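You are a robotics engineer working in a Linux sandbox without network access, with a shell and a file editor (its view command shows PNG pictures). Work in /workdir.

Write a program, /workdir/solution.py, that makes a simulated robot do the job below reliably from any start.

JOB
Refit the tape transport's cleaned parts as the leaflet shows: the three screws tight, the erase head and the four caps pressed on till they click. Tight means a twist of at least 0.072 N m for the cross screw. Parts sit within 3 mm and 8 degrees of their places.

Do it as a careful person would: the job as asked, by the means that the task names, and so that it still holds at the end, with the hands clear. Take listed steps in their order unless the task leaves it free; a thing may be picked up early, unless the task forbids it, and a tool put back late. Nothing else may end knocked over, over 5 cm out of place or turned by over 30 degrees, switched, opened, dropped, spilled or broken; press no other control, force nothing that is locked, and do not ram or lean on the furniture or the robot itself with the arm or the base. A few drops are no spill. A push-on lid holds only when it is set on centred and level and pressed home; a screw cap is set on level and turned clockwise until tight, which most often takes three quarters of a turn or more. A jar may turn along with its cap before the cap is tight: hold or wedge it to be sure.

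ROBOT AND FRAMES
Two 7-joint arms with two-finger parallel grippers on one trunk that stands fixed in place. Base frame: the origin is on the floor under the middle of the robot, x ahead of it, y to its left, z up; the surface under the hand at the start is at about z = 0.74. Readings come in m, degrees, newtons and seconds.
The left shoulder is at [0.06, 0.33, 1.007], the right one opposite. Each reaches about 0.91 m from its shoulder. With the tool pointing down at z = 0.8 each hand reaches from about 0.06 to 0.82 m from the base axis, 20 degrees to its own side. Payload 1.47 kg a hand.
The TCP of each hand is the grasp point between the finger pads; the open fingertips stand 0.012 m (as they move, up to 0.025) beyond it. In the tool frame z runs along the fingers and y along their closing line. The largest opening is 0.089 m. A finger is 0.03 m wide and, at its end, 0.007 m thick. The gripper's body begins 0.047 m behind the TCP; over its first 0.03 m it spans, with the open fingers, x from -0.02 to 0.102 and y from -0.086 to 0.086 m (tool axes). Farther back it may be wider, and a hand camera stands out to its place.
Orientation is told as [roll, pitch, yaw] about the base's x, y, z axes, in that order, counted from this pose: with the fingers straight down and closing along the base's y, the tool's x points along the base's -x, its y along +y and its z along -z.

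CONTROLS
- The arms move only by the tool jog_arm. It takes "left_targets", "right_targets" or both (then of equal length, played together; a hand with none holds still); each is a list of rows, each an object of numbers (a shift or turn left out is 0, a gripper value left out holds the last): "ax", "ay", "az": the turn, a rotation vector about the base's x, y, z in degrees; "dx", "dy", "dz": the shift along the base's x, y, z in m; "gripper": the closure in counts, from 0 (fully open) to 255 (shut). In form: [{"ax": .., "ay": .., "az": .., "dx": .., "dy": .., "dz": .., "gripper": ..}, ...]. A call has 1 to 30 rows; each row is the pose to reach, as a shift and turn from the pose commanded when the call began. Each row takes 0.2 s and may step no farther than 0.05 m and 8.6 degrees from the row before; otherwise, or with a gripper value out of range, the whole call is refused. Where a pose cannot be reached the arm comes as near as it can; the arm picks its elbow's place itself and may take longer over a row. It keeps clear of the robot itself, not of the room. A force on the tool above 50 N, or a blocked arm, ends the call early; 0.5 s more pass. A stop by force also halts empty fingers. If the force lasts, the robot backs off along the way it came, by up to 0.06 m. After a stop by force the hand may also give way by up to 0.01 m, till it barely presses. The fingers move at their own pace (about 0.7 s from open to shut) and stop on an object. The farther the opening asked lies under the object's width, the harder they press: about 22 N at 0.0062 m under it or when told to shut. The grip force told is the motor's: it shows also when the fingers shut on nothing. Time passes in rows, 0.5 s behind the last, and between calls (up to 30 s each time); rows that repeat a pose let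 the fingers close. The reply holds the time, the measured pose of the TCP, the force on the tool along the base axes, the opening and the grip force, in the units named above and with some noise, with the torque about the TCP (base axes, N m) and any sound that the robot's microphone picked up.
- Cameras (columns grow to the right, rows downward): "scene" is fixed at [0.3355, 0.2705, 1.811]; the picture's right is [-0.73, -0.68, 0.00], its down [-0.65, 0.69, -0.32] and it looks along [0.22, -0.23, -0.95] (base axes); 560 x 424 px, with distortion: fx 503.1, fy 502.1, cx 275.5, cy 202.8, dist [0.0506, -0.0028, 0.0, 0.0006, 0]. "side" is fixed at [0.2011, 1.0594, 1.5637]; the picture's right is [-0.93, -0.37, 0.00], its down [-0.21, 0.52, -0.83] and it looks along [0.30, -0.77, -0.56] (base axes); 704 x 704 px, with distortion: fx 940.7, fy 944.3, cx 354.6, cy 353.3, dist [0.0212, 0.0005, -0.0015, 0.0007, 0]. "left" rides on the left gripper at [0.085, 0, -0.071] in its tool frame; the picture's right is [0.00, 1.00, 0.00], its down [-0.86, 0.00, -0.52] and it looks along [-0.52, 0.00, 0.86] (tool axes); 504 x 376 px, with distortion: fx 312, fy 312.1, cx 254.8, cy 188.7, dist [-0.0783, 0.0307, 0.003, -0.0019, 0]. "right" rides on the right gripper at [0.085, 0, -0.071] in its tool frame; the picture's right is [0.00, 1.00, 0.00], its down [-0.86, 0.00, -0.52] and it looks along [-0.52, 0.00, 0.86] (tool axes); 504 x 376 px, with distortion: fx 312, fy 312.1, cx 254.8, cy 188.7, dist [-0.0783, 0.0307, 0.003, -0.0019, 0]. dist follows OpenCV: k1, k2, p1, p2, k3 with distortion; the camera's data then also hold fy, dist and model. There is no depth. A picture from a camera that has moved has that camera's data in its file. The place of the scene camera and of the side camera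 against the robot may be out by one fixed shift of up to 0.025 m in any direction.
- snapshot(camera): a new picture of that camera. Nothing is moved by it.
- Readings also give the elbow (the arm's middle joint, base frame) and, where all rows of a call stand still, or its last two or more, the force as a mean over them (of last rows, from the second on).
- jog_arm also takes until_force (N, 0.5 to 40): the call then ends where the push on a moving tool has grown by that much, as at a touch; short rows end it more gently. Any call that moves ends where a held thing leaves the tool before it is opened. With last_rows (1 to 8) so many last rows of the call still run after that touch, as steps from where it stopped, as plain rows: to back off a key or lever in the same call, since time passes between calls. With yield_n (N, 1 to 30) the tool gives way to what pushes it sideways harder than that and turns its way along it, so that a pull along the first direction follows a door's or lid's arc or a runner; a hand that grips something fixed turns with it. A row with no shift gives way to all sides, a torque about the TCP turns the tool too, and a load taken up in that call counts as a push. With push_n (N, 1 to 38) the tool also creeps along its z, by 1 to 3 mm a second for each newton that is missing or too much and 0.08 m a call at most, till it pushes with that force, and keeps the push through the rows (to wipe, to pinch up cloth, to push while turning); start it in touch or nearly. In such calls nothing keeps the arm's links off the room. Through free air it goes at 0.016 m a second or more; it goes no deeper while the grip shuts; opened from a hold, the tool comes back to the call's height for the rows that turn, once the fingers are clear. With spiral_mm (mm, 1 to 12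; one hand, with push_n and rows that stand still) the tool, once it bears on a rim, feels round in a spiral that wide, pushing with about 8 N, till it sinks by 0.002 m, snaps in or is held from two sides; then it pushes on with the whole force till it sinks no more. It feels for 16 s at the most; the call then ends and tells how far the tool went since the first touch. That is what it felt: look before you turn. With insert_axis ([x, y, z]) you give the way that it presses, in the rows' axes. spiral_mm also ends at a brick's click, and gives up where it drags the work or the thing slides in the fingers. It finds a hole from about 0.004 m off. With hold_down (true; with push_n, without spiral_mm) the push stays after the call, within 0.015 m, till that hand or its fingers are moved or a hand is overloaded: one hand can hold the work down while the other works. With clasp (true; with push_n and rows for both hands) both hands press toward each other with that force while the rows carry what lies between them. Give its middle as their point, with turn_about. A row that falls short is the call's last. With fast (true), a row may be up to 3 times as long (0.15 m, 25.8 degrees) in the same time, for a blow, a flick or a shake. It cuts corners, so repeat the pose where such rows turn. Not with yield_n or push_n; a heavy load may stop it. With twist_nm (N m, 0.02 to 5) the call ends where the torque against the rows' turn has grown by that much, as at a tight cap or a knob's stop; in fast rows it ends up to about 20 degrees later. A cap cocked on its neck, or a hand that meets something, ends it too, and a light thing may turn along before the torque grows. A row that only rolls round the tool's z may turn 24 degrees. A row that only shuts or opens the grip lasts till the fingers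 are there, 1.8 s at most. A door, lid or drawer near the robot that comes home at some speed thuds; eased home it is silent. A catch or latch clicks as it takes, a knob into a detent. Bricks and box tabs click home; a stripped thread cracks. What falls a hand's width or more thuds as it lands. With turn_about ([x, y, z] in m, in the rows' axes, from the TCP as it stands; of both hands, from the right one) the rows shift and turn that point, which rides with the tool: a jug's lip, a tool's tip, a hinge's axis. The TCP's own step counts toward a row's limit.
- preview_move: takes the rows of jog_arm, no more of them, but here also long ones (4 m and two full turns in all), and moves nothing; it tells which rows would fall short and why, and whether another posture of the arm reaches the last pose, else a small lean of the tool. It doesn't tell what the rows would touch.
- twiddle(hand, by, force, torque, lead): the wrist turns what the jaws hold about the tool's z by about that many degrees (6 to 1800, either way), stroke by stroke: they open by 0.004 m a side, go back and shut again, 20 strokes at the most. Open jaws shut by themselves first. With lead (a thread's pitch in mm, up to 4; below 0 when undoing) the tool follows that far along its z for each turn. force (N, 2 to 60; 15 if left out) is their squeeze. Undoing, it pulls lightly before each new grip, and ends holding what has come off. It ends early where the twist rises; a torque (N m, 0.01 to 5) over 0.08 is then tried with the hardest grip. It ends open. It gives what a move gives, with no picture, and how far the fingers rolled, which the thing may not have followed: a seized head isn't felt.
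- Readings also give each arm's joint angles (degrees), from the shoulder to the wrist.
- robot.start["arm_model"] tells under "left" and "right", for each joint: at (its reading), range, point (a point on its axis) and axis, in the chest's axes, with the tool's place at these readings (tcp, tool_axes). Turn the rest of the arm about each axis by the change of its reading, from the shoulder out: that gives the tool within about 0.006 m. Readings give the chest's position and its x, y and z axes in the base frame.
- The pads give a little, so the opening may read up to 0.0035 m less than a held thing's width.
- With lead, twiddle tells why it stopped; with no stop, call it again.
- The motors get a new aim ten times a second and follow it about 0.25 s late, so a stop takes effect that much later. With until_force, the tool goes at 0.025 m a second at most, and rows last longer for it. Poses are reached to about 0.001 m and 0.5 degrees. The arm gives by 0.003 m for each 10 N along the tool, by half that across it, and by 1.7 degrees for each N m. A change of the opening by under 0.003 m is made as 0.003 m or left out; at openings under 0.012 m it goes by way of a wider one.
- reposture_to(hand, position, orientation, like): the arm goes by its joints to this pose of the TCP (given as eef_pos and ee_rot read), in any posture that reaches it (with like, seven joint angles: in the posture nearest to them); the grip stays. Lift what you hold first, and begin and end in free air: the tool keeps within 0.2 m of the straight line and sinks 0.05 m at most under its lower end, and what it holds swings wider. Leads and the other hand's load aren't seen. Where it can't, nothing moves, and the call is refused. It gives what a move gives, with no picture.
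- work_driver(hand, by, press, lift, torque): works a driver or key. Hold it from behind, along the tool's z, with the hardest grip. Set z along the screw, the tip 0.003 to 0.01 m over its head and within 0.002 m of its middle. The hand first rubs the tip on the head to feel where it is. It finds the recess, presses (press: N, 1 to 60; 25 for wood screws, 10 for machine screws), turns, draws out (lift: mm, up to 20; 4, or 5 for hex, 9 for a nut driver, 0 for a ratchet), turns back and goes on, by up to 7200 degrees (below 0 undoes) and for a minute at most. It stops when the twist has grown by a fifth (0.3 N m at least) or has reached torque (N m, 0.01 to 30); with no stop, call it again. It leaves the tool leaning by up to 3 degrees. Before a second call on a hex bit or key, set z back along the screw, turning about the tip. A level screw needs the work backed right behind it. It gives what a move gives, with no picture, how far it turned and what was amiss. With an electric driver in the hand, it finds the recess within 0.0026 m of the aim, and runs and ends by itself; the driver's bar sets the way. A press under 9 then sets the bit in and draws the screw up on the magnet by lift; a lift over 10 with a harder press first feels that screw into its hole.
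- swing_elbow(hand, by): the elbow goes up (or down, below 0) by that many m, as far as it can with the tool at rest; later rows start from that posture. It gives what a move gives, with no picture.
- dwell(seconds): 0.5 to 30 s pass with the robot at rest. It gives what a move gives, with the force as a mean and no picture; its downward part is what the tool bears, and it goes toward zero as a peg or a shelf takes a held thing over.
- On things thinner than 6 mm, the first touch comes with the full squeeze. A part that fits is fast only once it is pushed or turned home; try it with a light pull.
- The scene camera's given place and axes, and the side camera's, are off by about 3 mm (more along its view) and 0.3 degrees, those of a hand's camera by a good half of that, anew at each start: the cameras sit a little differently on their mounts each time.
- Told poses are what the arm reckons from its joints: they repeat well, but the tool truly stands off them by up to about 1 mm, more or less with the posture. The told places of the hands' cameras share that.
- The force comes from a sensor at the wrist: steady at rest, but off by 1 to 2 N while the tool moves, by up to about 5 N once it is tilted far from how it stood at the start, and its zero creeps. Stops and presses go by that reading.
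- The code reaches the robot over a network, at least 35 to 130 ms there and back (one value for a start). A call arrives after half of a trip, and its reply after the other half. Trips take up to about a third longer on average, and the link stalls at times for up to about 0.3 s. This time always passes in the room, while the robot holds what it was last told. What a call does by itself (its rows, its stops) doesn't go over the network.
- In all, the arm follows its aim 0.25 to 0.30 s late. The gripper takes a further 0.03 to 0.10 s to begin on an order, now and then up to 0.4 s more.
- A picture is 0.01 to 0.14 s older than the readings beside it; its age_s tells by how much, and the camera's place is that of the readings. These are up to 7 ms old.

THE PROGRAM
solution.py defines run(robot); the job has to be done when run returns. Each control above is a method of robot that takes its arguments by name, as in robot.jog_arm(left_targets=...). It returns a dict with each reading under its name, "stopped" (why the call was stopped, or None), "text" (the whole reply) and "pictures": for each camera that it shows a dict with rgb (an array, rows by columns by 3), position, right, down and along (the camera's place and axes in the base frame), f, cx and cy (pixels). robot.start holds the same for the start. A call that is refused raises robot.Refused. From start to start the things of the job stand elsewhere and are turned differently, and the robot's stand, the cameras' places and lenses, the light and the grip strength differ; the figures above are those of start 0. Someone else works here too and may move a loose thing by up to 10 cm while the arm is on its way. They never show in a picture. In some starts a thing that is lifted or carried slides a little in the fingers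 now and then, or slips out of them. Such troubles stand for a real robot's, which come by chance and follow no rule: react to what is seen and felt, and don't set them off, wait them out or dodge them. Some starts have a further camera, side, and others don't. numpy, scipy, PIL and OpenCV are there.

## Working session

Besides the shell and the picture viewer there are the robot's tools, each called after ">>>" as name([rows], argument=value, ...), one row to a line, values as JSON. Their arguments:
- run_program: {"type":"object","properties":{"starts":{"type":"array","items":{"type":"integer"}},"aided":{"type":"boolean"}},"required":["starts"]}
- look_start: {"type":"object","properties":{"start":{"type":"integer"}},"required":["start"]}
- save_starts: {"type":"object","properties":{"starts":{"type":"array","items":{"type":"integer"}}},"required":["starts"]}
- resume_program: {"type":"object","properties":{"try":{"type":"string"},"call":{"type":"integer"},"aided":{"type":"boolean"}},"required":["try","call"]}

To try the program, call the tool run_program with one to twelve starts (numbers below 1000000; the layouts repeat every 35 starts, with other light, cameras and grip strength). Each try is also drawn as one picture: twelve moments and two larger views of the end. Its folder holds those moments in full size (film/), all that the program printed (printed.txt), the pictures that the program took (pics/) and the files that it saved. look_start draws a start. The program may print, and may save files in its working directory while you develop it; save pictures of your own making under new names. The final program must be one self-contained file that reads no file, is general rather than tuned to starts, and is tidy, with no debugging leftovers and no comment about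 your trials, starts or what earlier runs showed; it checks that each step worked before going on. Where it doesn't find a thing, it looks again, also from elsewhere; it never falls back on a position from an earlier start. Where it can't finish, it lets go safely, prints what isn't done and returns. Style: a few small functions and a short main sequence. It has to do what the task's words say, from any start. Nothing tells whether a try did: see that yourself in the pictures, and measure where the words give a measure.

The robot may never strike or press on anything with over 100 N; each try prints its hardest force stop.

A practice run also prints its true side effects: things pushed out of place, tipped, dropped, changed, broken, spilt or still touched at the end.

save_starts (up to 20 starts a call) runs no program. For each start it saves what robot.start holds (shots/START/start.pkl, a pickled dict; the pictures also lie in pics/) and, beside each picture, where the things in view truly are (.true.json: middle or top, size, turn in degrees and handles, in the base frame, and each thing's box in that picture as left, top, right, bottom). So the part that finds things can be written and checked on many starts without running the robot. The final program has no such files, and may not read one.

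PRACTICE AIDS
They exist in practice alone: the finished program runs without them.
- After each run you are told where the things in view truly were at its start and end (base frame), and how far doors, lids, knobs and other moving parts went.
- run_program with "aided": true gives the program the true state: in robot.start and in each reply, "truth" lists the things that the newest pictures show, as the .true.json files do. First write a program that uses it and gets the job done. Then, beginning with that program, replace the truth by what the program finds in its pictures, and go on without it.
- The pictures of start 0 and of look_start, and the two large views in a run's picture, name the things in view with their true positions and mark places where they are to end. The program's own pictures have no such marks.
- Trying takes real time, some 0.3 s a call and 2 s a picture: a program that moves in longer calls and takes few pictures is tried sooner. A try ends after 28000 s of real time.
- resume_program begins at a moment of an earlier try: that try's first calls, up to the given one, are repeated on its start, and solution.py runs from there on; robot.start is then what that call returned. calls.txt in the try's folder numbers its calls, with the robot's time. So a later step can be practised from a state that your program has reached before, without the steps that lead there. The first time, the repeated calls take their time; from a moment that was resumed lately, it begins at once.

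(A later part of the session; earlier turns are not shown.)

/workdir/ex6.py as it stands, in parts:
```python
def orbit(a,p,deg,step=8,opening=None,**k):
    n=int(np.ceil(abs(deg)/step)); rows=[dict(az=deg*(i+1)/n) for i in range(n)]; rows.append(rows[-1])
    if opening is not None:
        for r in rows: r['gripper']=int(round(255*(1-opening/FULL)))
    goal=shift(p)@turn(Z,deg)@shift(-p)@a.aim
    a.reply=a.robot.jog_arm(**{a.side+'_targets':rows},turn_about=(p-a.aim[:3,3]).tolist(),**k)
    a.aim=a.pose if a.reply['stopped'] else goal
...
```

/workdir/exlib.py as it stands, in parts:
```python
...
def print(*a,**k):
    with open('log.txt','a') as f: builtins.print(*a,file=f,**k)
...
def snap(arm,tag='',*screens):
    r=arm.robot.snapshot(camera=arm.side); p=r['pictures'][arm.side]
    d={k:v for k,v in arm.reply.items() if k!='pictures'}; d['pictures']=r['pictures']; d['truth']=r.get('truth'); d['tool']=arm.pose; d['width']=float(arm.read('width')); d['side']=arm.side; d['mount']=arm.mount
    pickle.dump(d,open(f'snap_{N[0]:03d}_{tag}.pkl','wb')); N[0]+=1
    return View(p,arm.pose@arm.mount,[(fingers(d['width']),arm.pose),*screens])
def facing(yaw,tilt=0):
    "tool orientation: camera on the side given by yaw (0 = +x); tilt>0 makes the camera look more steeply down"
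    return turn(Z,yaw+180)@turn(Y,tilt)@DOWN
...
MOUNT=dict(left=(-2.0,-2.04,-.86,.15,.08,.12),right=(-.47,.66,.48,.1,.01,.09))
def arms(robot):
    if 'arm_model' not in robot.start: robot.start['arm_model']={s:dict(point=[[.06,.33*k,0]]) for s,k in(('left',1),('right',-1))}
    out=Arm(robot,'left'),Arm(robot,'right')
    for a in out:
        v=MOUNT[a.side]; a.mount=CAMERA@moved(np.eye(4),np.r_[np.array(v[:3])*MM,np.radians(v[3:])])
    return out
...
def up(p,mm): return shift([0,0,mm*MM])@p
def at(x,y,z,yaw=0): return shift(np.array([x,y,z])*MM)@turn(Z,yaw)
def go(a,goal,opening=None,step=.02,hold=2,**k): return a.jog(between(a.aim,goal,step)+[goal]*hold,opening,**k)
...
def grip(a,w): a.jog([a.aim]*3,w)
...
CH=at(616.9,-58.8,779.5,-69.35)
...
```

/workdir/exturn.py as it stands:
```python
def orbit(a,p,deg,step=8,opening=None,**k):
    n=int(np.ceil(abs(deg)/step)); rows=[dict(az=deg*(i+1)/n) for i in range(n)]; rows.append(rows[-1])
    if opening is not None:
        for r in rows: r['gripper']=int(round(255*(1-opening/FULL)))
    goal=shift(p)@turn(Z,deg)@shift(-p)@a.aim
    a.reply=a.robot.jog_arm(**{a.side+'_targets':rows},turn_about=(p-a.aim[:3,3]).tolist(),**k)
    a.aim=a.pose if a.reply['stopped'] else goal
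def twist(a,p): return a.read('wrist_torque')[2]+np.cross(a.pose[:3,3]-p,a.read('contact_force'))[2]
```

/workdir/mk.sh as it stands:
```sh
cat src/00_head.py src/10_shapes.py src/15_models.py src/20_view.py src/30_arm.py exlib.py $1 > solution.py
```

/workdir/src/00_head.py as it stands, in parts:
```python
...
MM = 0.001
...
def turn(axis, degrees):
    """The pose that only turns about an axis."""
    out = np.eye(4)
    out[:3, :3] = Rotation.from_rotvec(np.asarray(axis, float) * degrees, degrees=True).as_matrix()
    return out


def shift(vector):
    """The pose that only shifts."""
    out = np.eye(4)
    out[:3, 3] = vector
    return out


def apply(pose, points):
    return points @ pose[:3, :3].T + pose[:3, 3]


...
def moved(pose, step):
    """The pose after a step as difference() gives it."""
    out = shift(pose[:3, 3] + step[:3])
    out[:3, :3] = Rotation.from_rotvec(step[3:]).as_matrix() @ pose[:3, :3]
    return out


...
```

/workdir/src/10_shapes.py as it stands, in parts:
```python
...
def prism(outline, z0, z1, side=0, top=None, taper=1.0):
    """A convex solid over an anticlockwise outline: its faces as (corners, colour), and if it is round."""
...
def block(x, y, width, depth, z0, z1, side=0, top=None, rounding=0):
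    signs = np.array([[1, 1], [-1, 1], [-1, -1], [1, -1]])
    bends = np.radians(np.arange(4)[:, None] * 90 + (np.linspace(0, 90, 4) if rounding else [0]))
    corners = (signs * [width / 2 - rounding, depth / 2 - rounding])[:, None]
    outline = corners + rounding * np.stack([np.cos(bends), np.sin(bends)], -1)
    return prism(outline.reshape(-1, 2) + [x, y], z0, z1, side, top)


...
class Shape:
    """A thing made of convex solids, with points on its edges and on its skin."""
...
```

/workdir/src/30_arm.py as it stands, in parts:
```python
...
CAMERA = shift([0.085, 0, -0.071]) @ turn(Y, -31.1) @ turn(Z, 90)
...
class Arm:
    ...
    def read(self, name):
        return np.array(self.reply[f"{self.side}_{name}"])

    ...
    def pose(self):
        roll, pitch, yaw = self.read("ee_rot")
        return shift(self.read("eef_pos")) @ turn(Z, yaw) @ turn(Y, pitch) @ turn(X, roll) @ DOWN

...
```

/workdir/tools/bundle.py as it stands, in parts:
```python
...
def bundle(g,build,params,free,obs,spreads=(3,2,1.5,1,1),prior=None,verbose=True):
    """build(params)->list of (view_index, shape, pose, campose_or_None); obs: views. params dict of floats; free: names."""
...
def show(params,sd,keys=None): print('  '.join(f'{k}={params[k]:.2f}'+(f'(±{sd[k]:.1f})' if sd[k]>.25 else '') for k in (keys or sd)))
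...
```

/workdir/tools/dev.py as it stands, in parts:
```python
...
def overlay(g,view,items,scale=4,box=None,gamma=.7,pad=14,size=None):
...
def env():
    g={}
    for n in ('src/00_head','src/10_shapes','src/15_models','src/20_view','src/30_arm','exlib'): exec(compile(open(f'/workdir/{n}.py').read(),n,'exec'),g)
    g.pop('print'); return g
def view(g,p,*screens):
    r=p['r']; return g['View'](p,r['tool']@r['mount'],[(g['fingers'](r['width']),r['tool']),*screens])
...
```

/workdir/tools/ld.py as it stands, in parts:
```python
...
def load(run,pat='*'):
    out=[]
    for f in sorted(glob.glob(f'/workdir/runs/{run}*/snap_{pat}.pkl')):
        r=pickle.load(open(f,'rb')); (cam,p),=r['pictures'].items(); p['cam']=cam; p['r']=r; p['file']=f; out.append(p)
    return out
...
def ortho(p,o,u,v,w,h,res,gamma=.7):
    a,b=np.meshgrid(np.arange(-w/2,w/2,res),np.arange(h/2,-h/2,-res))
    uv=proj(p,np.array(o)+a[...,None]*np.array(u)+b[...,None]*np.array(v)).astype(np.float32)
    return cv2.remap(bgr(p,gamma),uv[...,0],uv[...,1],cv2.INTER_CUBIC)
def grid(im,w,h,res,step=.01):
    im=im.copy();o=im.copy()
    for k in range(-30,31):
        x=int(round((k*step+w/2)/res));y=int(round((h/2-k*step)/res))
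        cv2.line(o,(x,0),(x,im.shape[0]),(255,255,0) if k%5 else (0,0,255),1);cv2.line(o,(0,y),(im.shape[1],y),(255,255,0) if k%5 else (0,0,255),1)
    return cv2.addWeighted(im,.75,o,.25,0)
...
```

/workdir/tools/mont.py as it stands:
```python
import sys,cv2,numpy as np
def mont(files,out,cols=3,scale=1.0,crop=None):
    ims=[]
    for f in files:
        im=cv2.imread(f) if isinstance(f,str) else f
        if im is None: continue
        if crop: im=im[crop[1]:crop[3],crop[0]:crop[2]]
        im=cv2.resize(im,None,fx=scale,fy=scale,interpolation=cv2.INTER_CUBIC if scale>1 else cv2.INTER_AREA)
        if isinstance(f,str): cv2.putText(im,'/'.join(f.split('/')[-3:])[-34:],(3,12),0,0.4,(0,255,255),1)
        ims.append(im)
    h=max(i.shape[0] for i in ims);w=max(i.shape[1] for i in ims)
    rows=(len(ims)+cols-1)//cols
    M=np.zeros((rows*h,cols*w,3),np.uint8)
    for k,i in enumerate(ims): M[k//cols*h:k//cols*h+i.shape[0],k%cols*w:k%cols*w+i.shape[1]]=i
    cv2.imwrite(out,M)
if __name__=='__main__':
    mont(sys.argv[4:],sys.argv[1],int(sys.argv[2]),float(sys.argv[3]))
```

>>> resume_program(try="015_start0", call=293)

```text
start 0: the program ran to its end; ended at 571 s after 44 calls; force stops 0; side effects: none; picture: runs/016_start0/film.png
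truly, at the start (base frame, m): tape transport chassis middle [0.617, -0.059, 0.781], turned -69.0 degrees; thrust washer middle [0.613, 0.13, 0.756], turned -90.0 degrees; supply reel table middle [0.703, 0.13, 0.759], turned -90.0 degrees; thrust washer middle [0.613, 0.19, 0.756], turned -90.0 degrees; take-up reel table middle [0.735, 0.245, 0.759], turned -172.0 degrees; idler wheel middle [0.605, 0.317, 0.754], turned -103.0 degrees; pinch roller middle [0.555, 0.257, 0.758], turned -121.0 degrees; guide roller middle [0.496, 0.17, 0.759], turned 86.0 degrees; guide roller middle [0.533, 0.14, 0.759], turned -141.0 degrees; guide roller middle [0.49, 0.273, 0.759], turned 42.0 degrees; head drum middle [0.596, 0.424, 0.746], turned 125.0 degrees; audio head middle [0.784, -0.156, 0.756], turned -55.0 degrees; retaining cap middle [0.684, -0.458, 0.753], turned 41.0 degrees; retaining cap middle [0.752, -0.434, 0.753], turned -28.0 degrees; retaining cap middle [0.645, -0.337, 0.753], turned 158.0 degrees; retaining cap middle [0.603, -0.504, 0.745], turned -23.0 degrees
truly, at the end (base frame, m): tape transport chassis middle [0.617, -0.059, 0.781], turned -69.0 degrees; thrust washer middle [0.613, 0.13, 0.756], turned -90.0 degrees; supply reel table middle [0.703, 0.13, 0.759], turned -90.0 degrees; thrust washer middle [0.613, 0.19, 0.756], turned -90.0 degrees; take-up reel table middle [0.735, 0.245, 0.759], turned -172.0 degrees; idler wheel middle [0.605, 0.317, 0.754], turned -103.0 degrees; pinch roller middle [0.555, 0.257, 0.758], turned -121.0 degrees; guide roller middle [0.496, 0.17, 0.759], turned 86.0 degrees; guide roller middle [0.533, 0.14, 0.759], turned -141.0 degrees; guide roller middle [0.49, 0.273, 0.759], turned 42.0 degrees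; head drum middle [0.649, -0.025, 0.802], turned -70.0 degrees; audio head middle [0.689, -0.083, 0.802], turned -69.0 degrees; retaining cap middle [0.684, -0.458, 0.753], turned 41.0 degrees; retaining cap middle [0.752, -0.434, 0.753], turned -28.0 degrees; erase head middle [0.78, -0.392, 0.749], turned -74.0 degrees; cross screw middle [0.643, -0.008, 0.802], turned 75.0 degrees
```

```bash
cd /workdir && cat runs/016_start0/log.txt; cat > /tmp/t4.py <<'E'
import sys; sys.path.insert(0,'/workdir/tools')
from dev import *
g=env(); globals().update(g); I=[]
for p in load(sys.argv[1],'*_top'):
    v=view(g,p); q=dict(p,position=v.eye,right=v.pose[:3,0],down=v.pose[:3,1],along=v.pose[:3,2])
    I.append(ortho(q,apply(CH,np.array([-38,42,32])*MM),(1,0,0),(0,1,0),.014,.014,.00004))
mont(I,'/workdir/v/a.png',4)
E
python /tmp/t4.py 016
```

```text
NO REACH [611.5, -26.5, 821.5, 180.0, -31.0, 30.0] (array([ 35.2232,  30.054 ,   0.    , 113.2628,  50.2857,   6.3798, -46.0286]), np.float64(0.4589853988248422))
HOP STOP it fell short r 499.5 err [0. 0. 0.] pos [616.4 -31.1 830.4] F [-1.8 -7.5 12.7] T [-0.24 -0.14 -0.07] w 42.3 3.9 
HOP STOP it fell short r 504.4 err [0. 0. 0.] pos [631.5   3.3 833.7] F [-0.3  0.  -0.3] T [ 0.   -0.04  0.  ] w 12.4 0.0 
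screw r 509.5 err [0.1 0.5 0.1] pos [641.2   1.9 833.1] F [-2.6 -1.8  0.1] T [-0.07 -0.05 -0.02] w 8.7 21.8 
NO REACH [611.5, -26.5, 821.5, 180.0, -31.0, 30.0] (array([ 35.2232,  30.054 ,   0.    , 113.2628,  50.2857,   6.3798, -46.0286]), np.float64(0.4589853988248422))
HOP STOP it fell short r 515.0 err [0. 0. 0.] pos [616.  -31.3 830.4] F [-1.2 -6.3 11.7] T [-0.21 -0.14 -0.07] w 42.3 3.8 
HOP STOP it fell short r 519.9 err [0. 0. 0.] pos [632.2   4.1 834.1] F [-0.5 -0.1 -0.1] T [ 0.   -0.08 -0.01] w 12.4 0.0 
screw r 525.0 err [0.  0.4 0.2] pos [641.1   1.8 833.2] F [-2.4  0.9 -0.2] T [ 0.03 -0.05 -0.02] w 8.7 21.7 
NO REACH [611.5, -26.5, 821.5, 180.0, -31.0, 30.0] (array([ 35.2232,  30.054 ,   0.    , 113.2628,  50.2857,   6.3798, -46.0286]), np.float64(0.4589853988248422))
HOP STOP it fell short r 530.6 err [0. 0. 0.] pos [615.8 -30.6 830.6] F [-2.3 -6.8 12.1] T [-0.24 -0.2  -0.1 ] w 42.3 3.8 
HOP STOP it fell short r 535.4 err [0. 0. 0.] pos [632.2   4.  833.7] F [-0.2  0.1 -0.3] T [-0.03 -0.03 -0.01] w 12.4 0.2 
screw r 540.5 err [ 0.1 -0.5  0.3] pos [641.2   0.9 833.3] F [-0.1  0.2 -0.2] T [ 0.03 -0.07  0.  ] w 8.7 22.2 
NO REACH [611.5, -26.5, 821.5, 180.0, -31.0, 30.0] (array([ 35.2232,  30.054 ,   0.    , 113.2628,  50.2857,   6.3798, -46.0286]), np.float64(0.4589853988248422))
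HOP STOP it fell short r 546.1 err [0. 0. 0.] pos [615.5 -31.8 829.9] F [-2.6 -7.1 11.6] T [-0.2  -0.13 -0.11] w 42.1 3.8 
HOP STOP it fell short r 550.5 err [0. 0. 0.] pos [628.3 -78.  833.6] F [-0.4 -0.4 -0.5] T [ 0.05 -0.05 -0.01] w 12.0 0.0 
post r 554.5 err [ 0.  -0.2  0.8] pos [632.4 -83.1 823.2] F [-2.3 -0.6 -0.2] T [-0.07 -0.02 -0.01] w 6.0 22.0 
post r 556.7 err [ 0.  -0.3  0.8] pos [632.4 -83.2 823.2] F [-3.7 -1.4  0.2] T [-0.08  0.02  0.  ] w 6.0 22.0 
post r 559.0 err [-0.1 -0.   0.8] pos [632.3 -82.9 823.2] F [-3.2 -1.8  0.1] T [-0.05  0.01  0.05] w 6.0 21.3 
post r 561.3 err [-0.1  0.3  0.8] pos [632.3 -82.6 823.2] F [-0.8  0.2 -0.4] T [ 0.03 -0.06  0.  ] w 6.0 22.2 
post r 563.6 err [0.  0.3 0.8] pos [632.4 -82.6 823.2] F [-0.2 -0.1 -0.3] T [-0.02 -0.01  0.03] w 6.0 21.6 
post r 565.8 err [0.  0.4 0.8] pos [632.4 -82.5 823.2] F [-0.2 -0.3 -0.3] T [ 0.01 -0.03 -0.03] w 6.0 22.1 
post r 568.0 err [0.  0.3 0.8] pos [632.4 -82.6 823.2] F [-2.8  1.1 -0.4] T [ 0.01 -0.03 -0.01] w 6.0 21.2 
```

View /workdir/v/a.png

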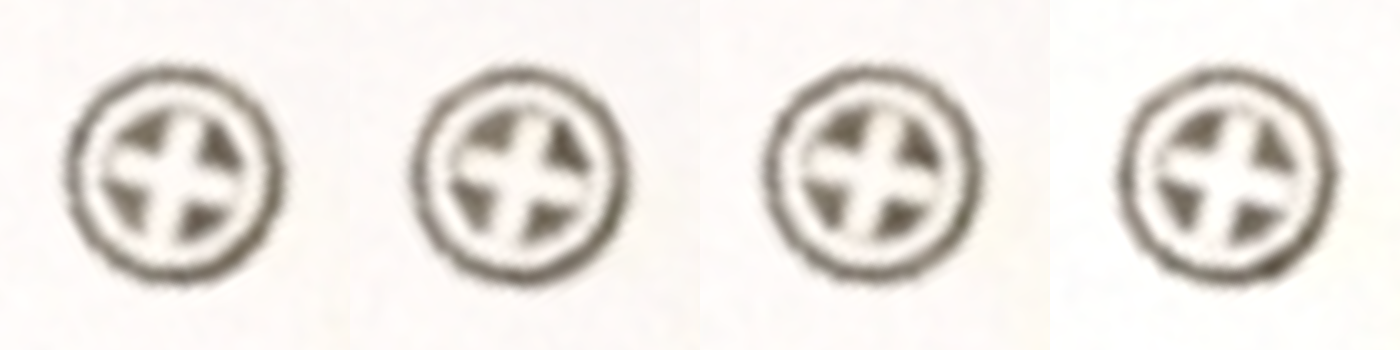

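```bash
cd /workdir && cat exturn.py > ex6.py; cat >> ex6.py <<'E'
def run(robot):
    L,R=arms(robot)
    p=apply(CH,np.array([-38,42,28.6])*MM)
    pose=lambda yaw: shift(p)@facing(yaw)@shift([.010,0,-.0249])
    go(R,up(pose(140),10),.0125)
    for t in (.02,.03,.04,.06):
        out=[]
        for i in range(2):
            go(R,up(pose(140),10),hold=1); orbit(R,p,-60,twist_nm=t); out.append((R.reply['stopped'] or '-')[:18])
        print('free',t,out)
    for t in (.04,.06,.08,.1,.13,.16,.2,.25):
        out=[]
        for i in range(2):
            go(R,pose(140),.0125,hold=1); grip(R,0); orbit(R,p,-60,twist_nm=t); out.append(((R.reply['stopped'] or '-')[:18],float(R.read('ee_rot')[2]),float(R.read('wrist_torque')[2]))); grip(R,.0125)
        print('grip',t,out)
E
sh mk.sh ex6.py
```

```text
(no output)
```

>>> resume_program(try="015_start0", call=293)

```text
start 0: the program ran to its end; ended at 640 s after 81 calls; force stops 0; side effects: none; picture: runs/017_start0/film.png
truly, at the start (base frame, m): tape transport chassis middle [0.617, -0.059, 0.781], turned -69.0 degrees; thrust washer middle [0.613, 0.13, 0.756], turned -90.0 degrees; supply reel table middle [0.703, 0.13, 0.759], turned -90.0 degrees; thrust washer middle [0.613, 0.19, 0.756], turned -90.0 degrees; take-up reel table middle [0.735, 0.245, 0.759], turned -172.0 degrees; idler wheel middle [0.605, 0.317, 0.754], turned -103.0 degrees; pinch roller middle [0.555, 0.257, 0.758], turned -121.0 degrees; guide roller middle [0.496, 0.17, 0.759], turned 86.0 degrees; guide roller middle [0.533, 0.14, 0.759], turned -141.0 degrees; guide roller middle [0.49, 0.273, 0.759], turned 42.0 degrees; head drum middle [0.596, 0.424, 0.746], turned 125.0 degrees; audio head middle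 [0.784, -0.156, 0.756], turned -55.0 degrees; retaining cap middle [0.684, -0.458, 0.753], turned 41.0 degrees; retaining cap middle [0.752, -0.434, 0.753], turned -28.0 degrees; retaining cap middle [0.645, -0.337, 0.753], turned 158.0 degrees; retaining cap middle [0.603, -0.504, 0.745], turned -23.0 degrees
truly, at the end (base frame, m): tape transport chassis middle [0.617, -0.059, 0.781], turned -69.0 degrees; thrust washer middle [0.613, 0.13, 0.756], turned -90.0 degrees; supply reel table middle [0.703, 0.13, 0.759], turned -90.0 degrees; thrust washer middle [0.613, 0.19, 0.756], turned -90.0 degrees; take-up reel table middle [0.735, 0.245, 0.759], turned -172.0 degrees; idler wheel middle [0.605, 0.317, 0.754], turned -103.0 degrees; pinch roller middle [0.555, 0.257, 0.758], turned -121.0 degrees; guide roller middle [0.496, 0.17, 0.759], turned 86.0 degrees; guide roller middle [0.533, 0.14, 0.759], turned -141.0 degrees; guide roller middle [0.49, 0.273, 0.759], turned 42.0 degrees; head drum middle [0.649, -0.025, 0.802], turned -70.0 degrees; audio head middle [0.689, -0.083, 0.802], turned -69.0 degrees; retaining cap middle [0.684, -0.458, 0.753], turned 41.0 degrees; retaining cap middle [0.752, -0.434, 0.753], turned -28.0 degrees; retaining cap middle [0.603, -0.504, 0.745], turned -23.0 degrees; erase head middle [0.78, -0.392, 0.749], turned -74.0 degrees
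```

```bash
cd /workdir && cat runs/017_start0/log.txt
```

```text
free 0.02 ['stopped in row 5 (', '-']
free 0.03 ['-', '-']
free 0.04 ['-', '-']
free 0.06 ['-', '-']
grip 0.04 [('stopped in row 3 (', -46.6, -0.02), ('stopped in row 2 (', -41.6, 0.0)]
grip 0.06 [('stopped in row 2 (', -45.0, -0.01), ('stopped in row 3 (', -46.3, -0.01)]
grip 0.08 [('stopped in row 3 (', -44.8, -0.02), ('stopped in row 3 (', -52.0, -0.02)]
grip 0.1 [('-', -99.8, 0.0), ('-', -100.0, 0.02)]
grip 0.13 [('-', -100.0, -0.03), ('-', -99.9, 0.02)]
grip 0.16 [('-', -100.0, -0.01), ('-', -99.8, -0.01)]
grip 0.2 [('-', -99.9, 0.0), ('-', -100.0, 0.02)]
grip 0.25 [('-', -99.9, 0.0), ('-', -99.9, -0.01)]
```

```bash
cd /workdir
cat > /tmp/t5.py <<'E'
import sys; sys.path.insert(0,'/workdir/tools')
from dev import *
g=env(); globals().update(g); I=[]
v_=MOUNT['right']; M=CAMERA@moved(np.eye(4),np.r_[np.array(v_[:3])*MM,np.radians(v_[3:])])
P=load('008','*_driver')
for p in P:
    p['r']['mount']=M; v=view(g,p); q=dict(p,position=v.eye,right=v.pose[:3,0],down=v.pose[:3,1],along=v.pose[:3,2])
    I.append(grid(ortho(q,(.54,-.31,.762),(0,-1,0),(1,0,0),.24,.06,.00015),.24,.06,.00015))
mont(I,'/workdir/v/a.png',1)
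import pickle
I=[]
for n in range(35):
    s=pickle.load(open(f'/workdir/shots/{n}/start.pkl','rb')); p=s['pictures']['scene']
    im=ortho(p,(.62,-.3,.755),(0,-1,0),(1,0,0),.5,.4,.002); cv2.putText(im,str(n),(3,14),0,.5,(0,255,255),1); I.append(im)
mont(I,'/workdir/v/b.png',7)
E
python /tmp/t5.py
```

```text
(no output)
```

View /workdir/v/a.png

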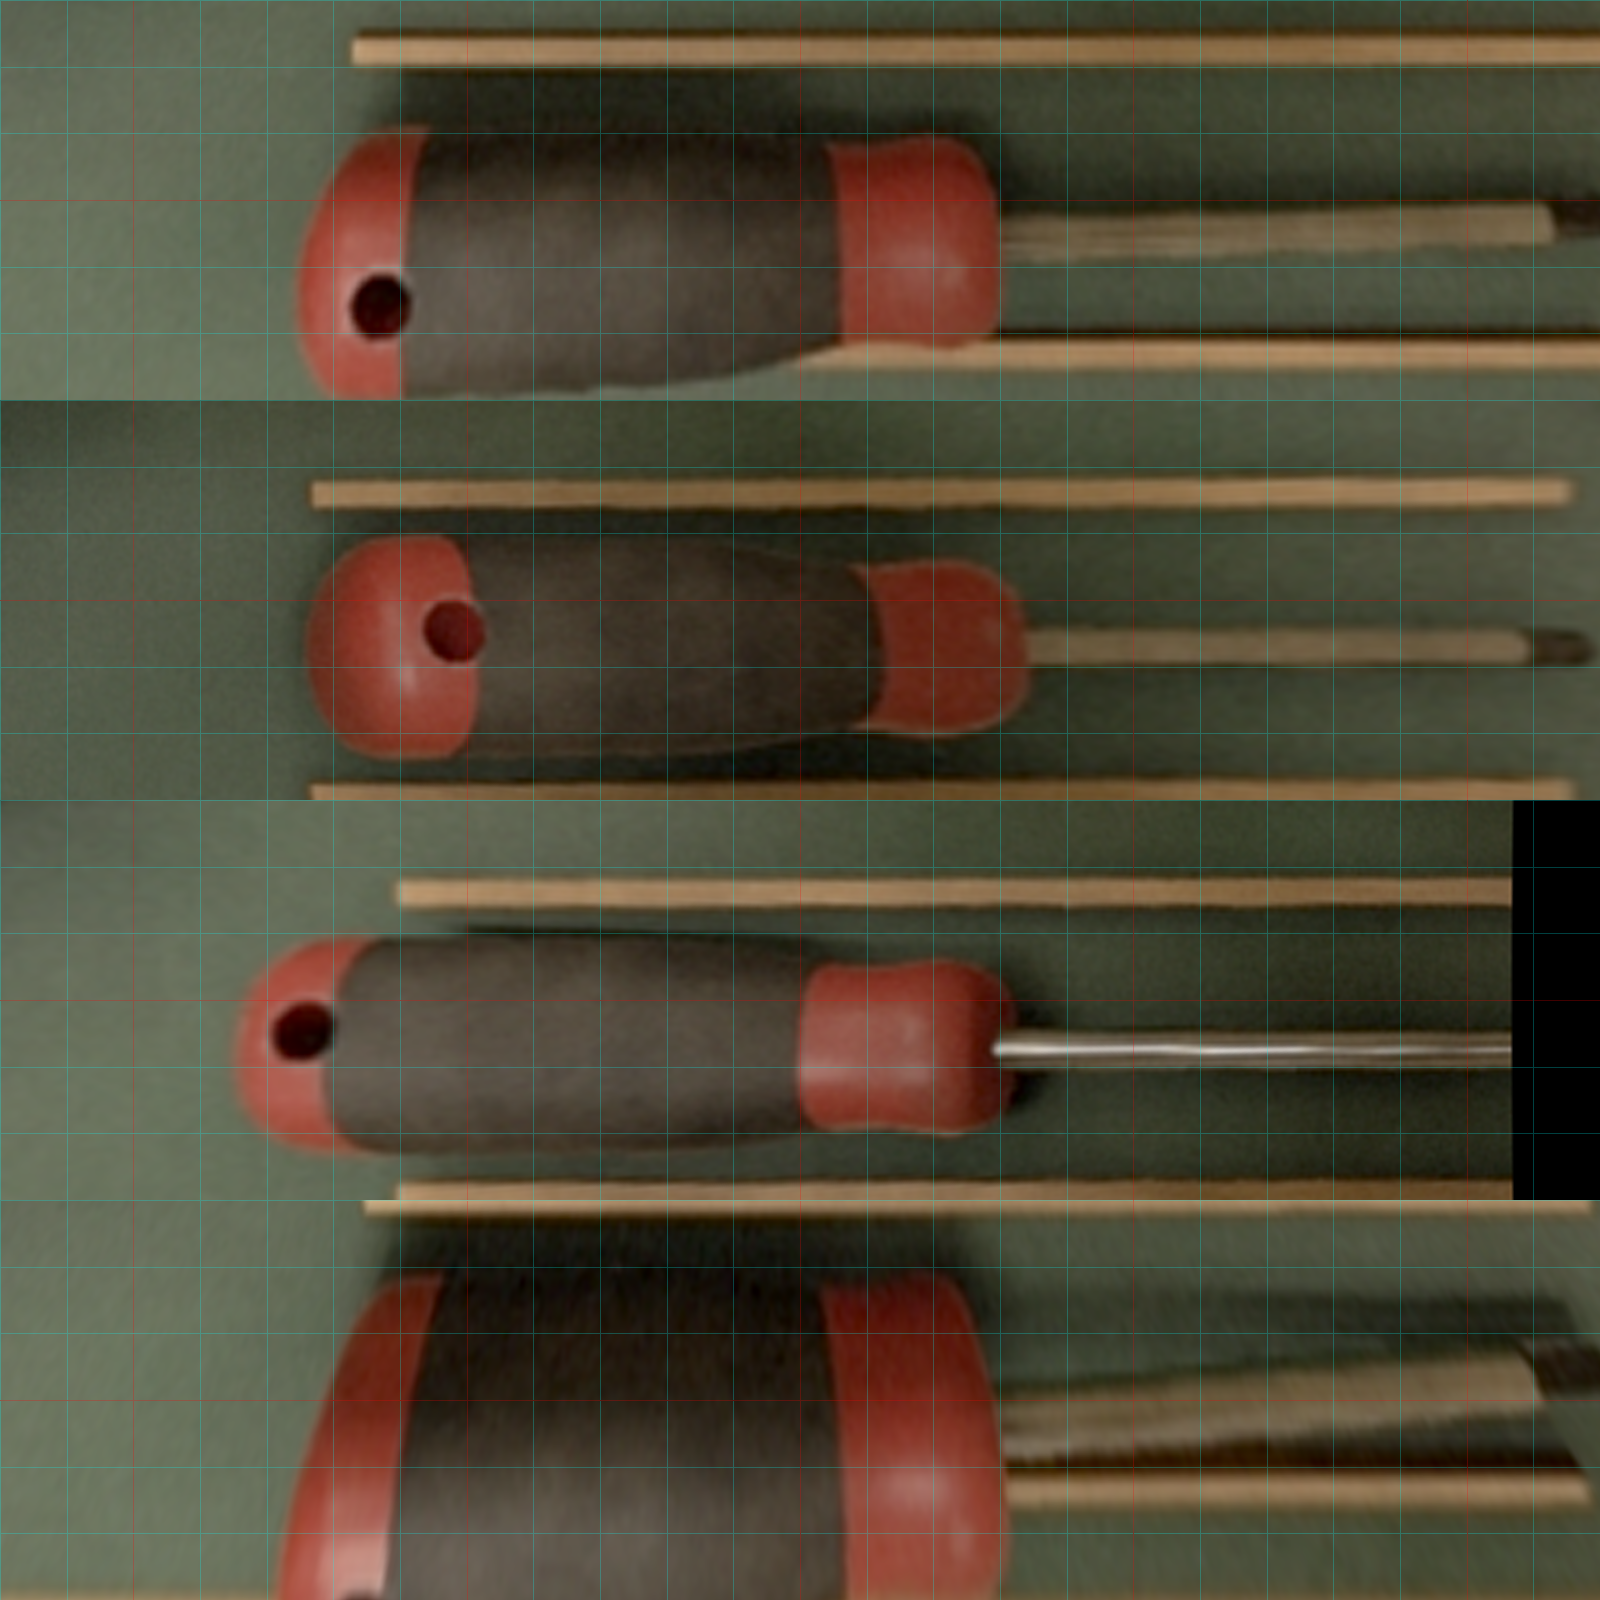

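View /workdir/v/b.png

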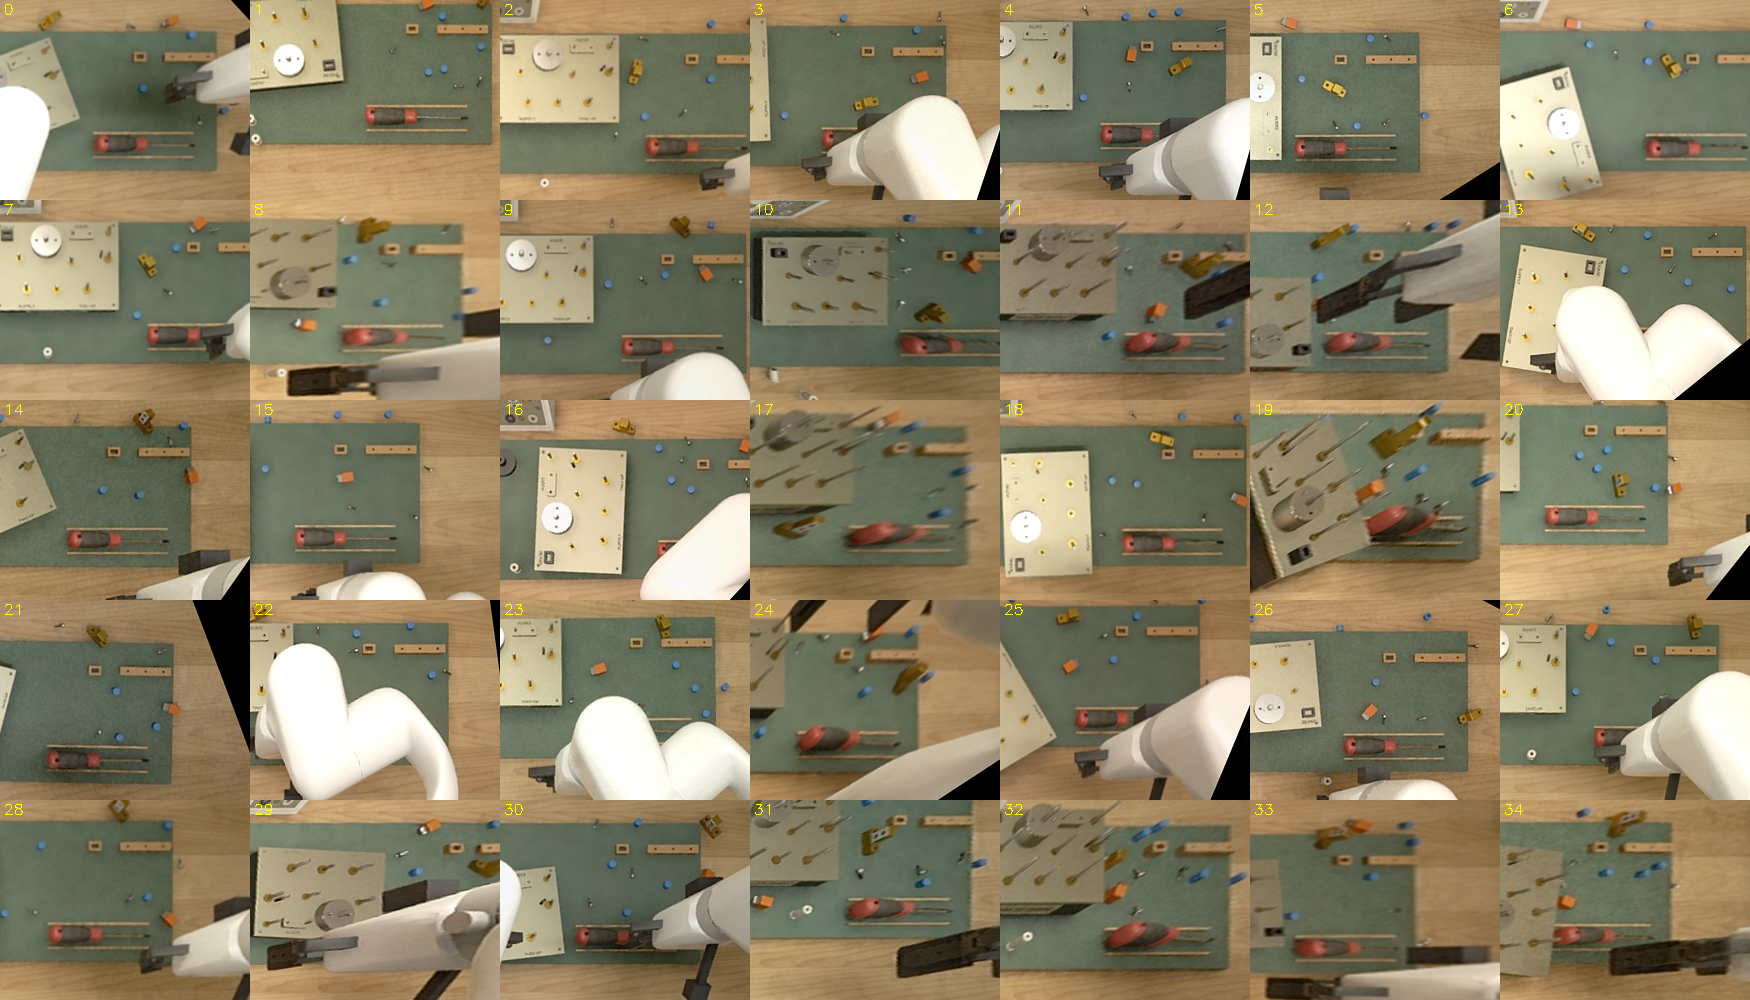

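```bash
cd /workdir && cat > fit/drv.py <<'E'
import sys,types,functools; sys.path.insert(0,'/workdir/tools')
from bundle import *
g=env(); sh_=show; globals().update(g); show=sh_
v_=MOUNT['right']; M=CAMERA@moved(np.eye(4),np.r_[np.array(v_[:3])*MM,np.radians(v_[3:])])
P=load('008','*_driver')
for p in P: p['r']['mount']=M
V=[view(g,p) for p in P]
ST=[0,1.5,5,11,22,35,48,70,88,95,100,103.5]
geo=dict(l=100,rs=2.7,rt=1.,lt=5,e=105,**{'r%d'%i:r for i,r in enumerate([6,9,12,13,12.3,14,15.6,15.8,16.3,15.3,12.5,8.5])},re=2)
def circ(r): a=np.linspace(0,2*np.pi,24,endpoint=False); return np.c_[r*np.cos(a),r*np.sin(a)]*1.005
def solids(p):
    z=[0,p['lt'],p['l']]; r=[p['rt'],p['rs'],p['rs']]; out=[prism(circ(r[i]),z[i],z[i+1],taper=r[i+1]/r[i]) for i in range(2)]
    z=[p['l']+s*p['e']/105 for s in ST+[105]]; r=[p['r%d'%i] for i in range(len(ST))]+[p['re']]
    return out+[prism(circ(r[i]),z[i],z[i+1],taper=r[i+1]/r[i]) for i in range(len(ST))]
class S(Shape):
    def find_edges(s,gap):
        Shape.find_edges(s,gap); s.edge_sharp[:]=False; keep=~(s.edge_faces[:,1,None]==np.r_[s.starts[1:],s.starts[:-1]+1]).any(1)
        for k in 'points ways faces sharp'.split(): setattr(s,'edge_'+k,getattr(s,'edge_'+k)[keep])
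@functools.lru_cache(4)
def shape(t): return S(solids(dict(zip(geo,t))),2.03)
p=dict(geo,x=533,y=-438,z=750,yaw=90,ry=85.5)
RA=lambda p:Shape([block(k*p['ra'],0,p['rw'],p['rl'],0,p['rh']) for k in(-1,1)],4.03)
p.update(ra=24,rw=4,rl=200,rh=4,rx_=533,ry_=-339)
def build(p):
    po=at(p['x'],p['y'],p['z'],p['yaw'])@turn(Y,p['ry']); r=RA(p)
    return [x for i in range(len(V)) for x in((i,shape(tuple(p[k] for k in geo)),po,None),(i,r,at(p['rx_'],p['ry_'],748),None))]
p,sd=bundle(g,build,p,'x y z yaw ry ra rx_ ry_'.split(),V,(6,4,3,2),dict(y=5)); show(p,sd)
p,sd=bundle(g,build,p,list(p),V,(3,2,1.5,1,1),dict(re=.5,r0=.5,lt=1)); show(p,sd)
it=build(p); mont([overlay(g,V[i],[x[1:3] for x in it[2*i:2*i+2]],size=800) for i in (0,3,1,2)],'/workdir/v/a.png',2)
E
python fit/drv.py
```

```text
n 2008 mad 0.405 quality 0.52
x=532.07  y=-440.44(±0.4)  z=753.87(±0.4)  yaw=89.65  ry=86.51  ra=24.03  rx_=533.14  ry_=-339.72(±0.6)
n 1998 mad 0.276 quality 0.574
l=101.01(±0.9)  rs=2.49  rt=0.30(±0.8)  lt=5.09(±0.9)  e=104.05(±1.0)  r0=5.97(±0.5)  r1=9.82(±1.2)  r2=13.10(±0.5)  r3=13.30(±0.3)  r4=12.00(±0.3)  r5=14.10(±0.3)  r6=15.98  r7=16.16  r8=16.42(±0.3)  r9=16.42(±0.4)  r10=14.23(±0.7)  r11=8.22(±1.9)  re=2.00(±0.5)  x=532.21  y=-440.85(±0.8)  z=754.36  yaw=89.75  ry=86.84  ra=24.01  rw=3.78  rl=199.74(±0.6)  rh=3.44  rx_=533.05  ry_=-339.79(±0.3)
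```

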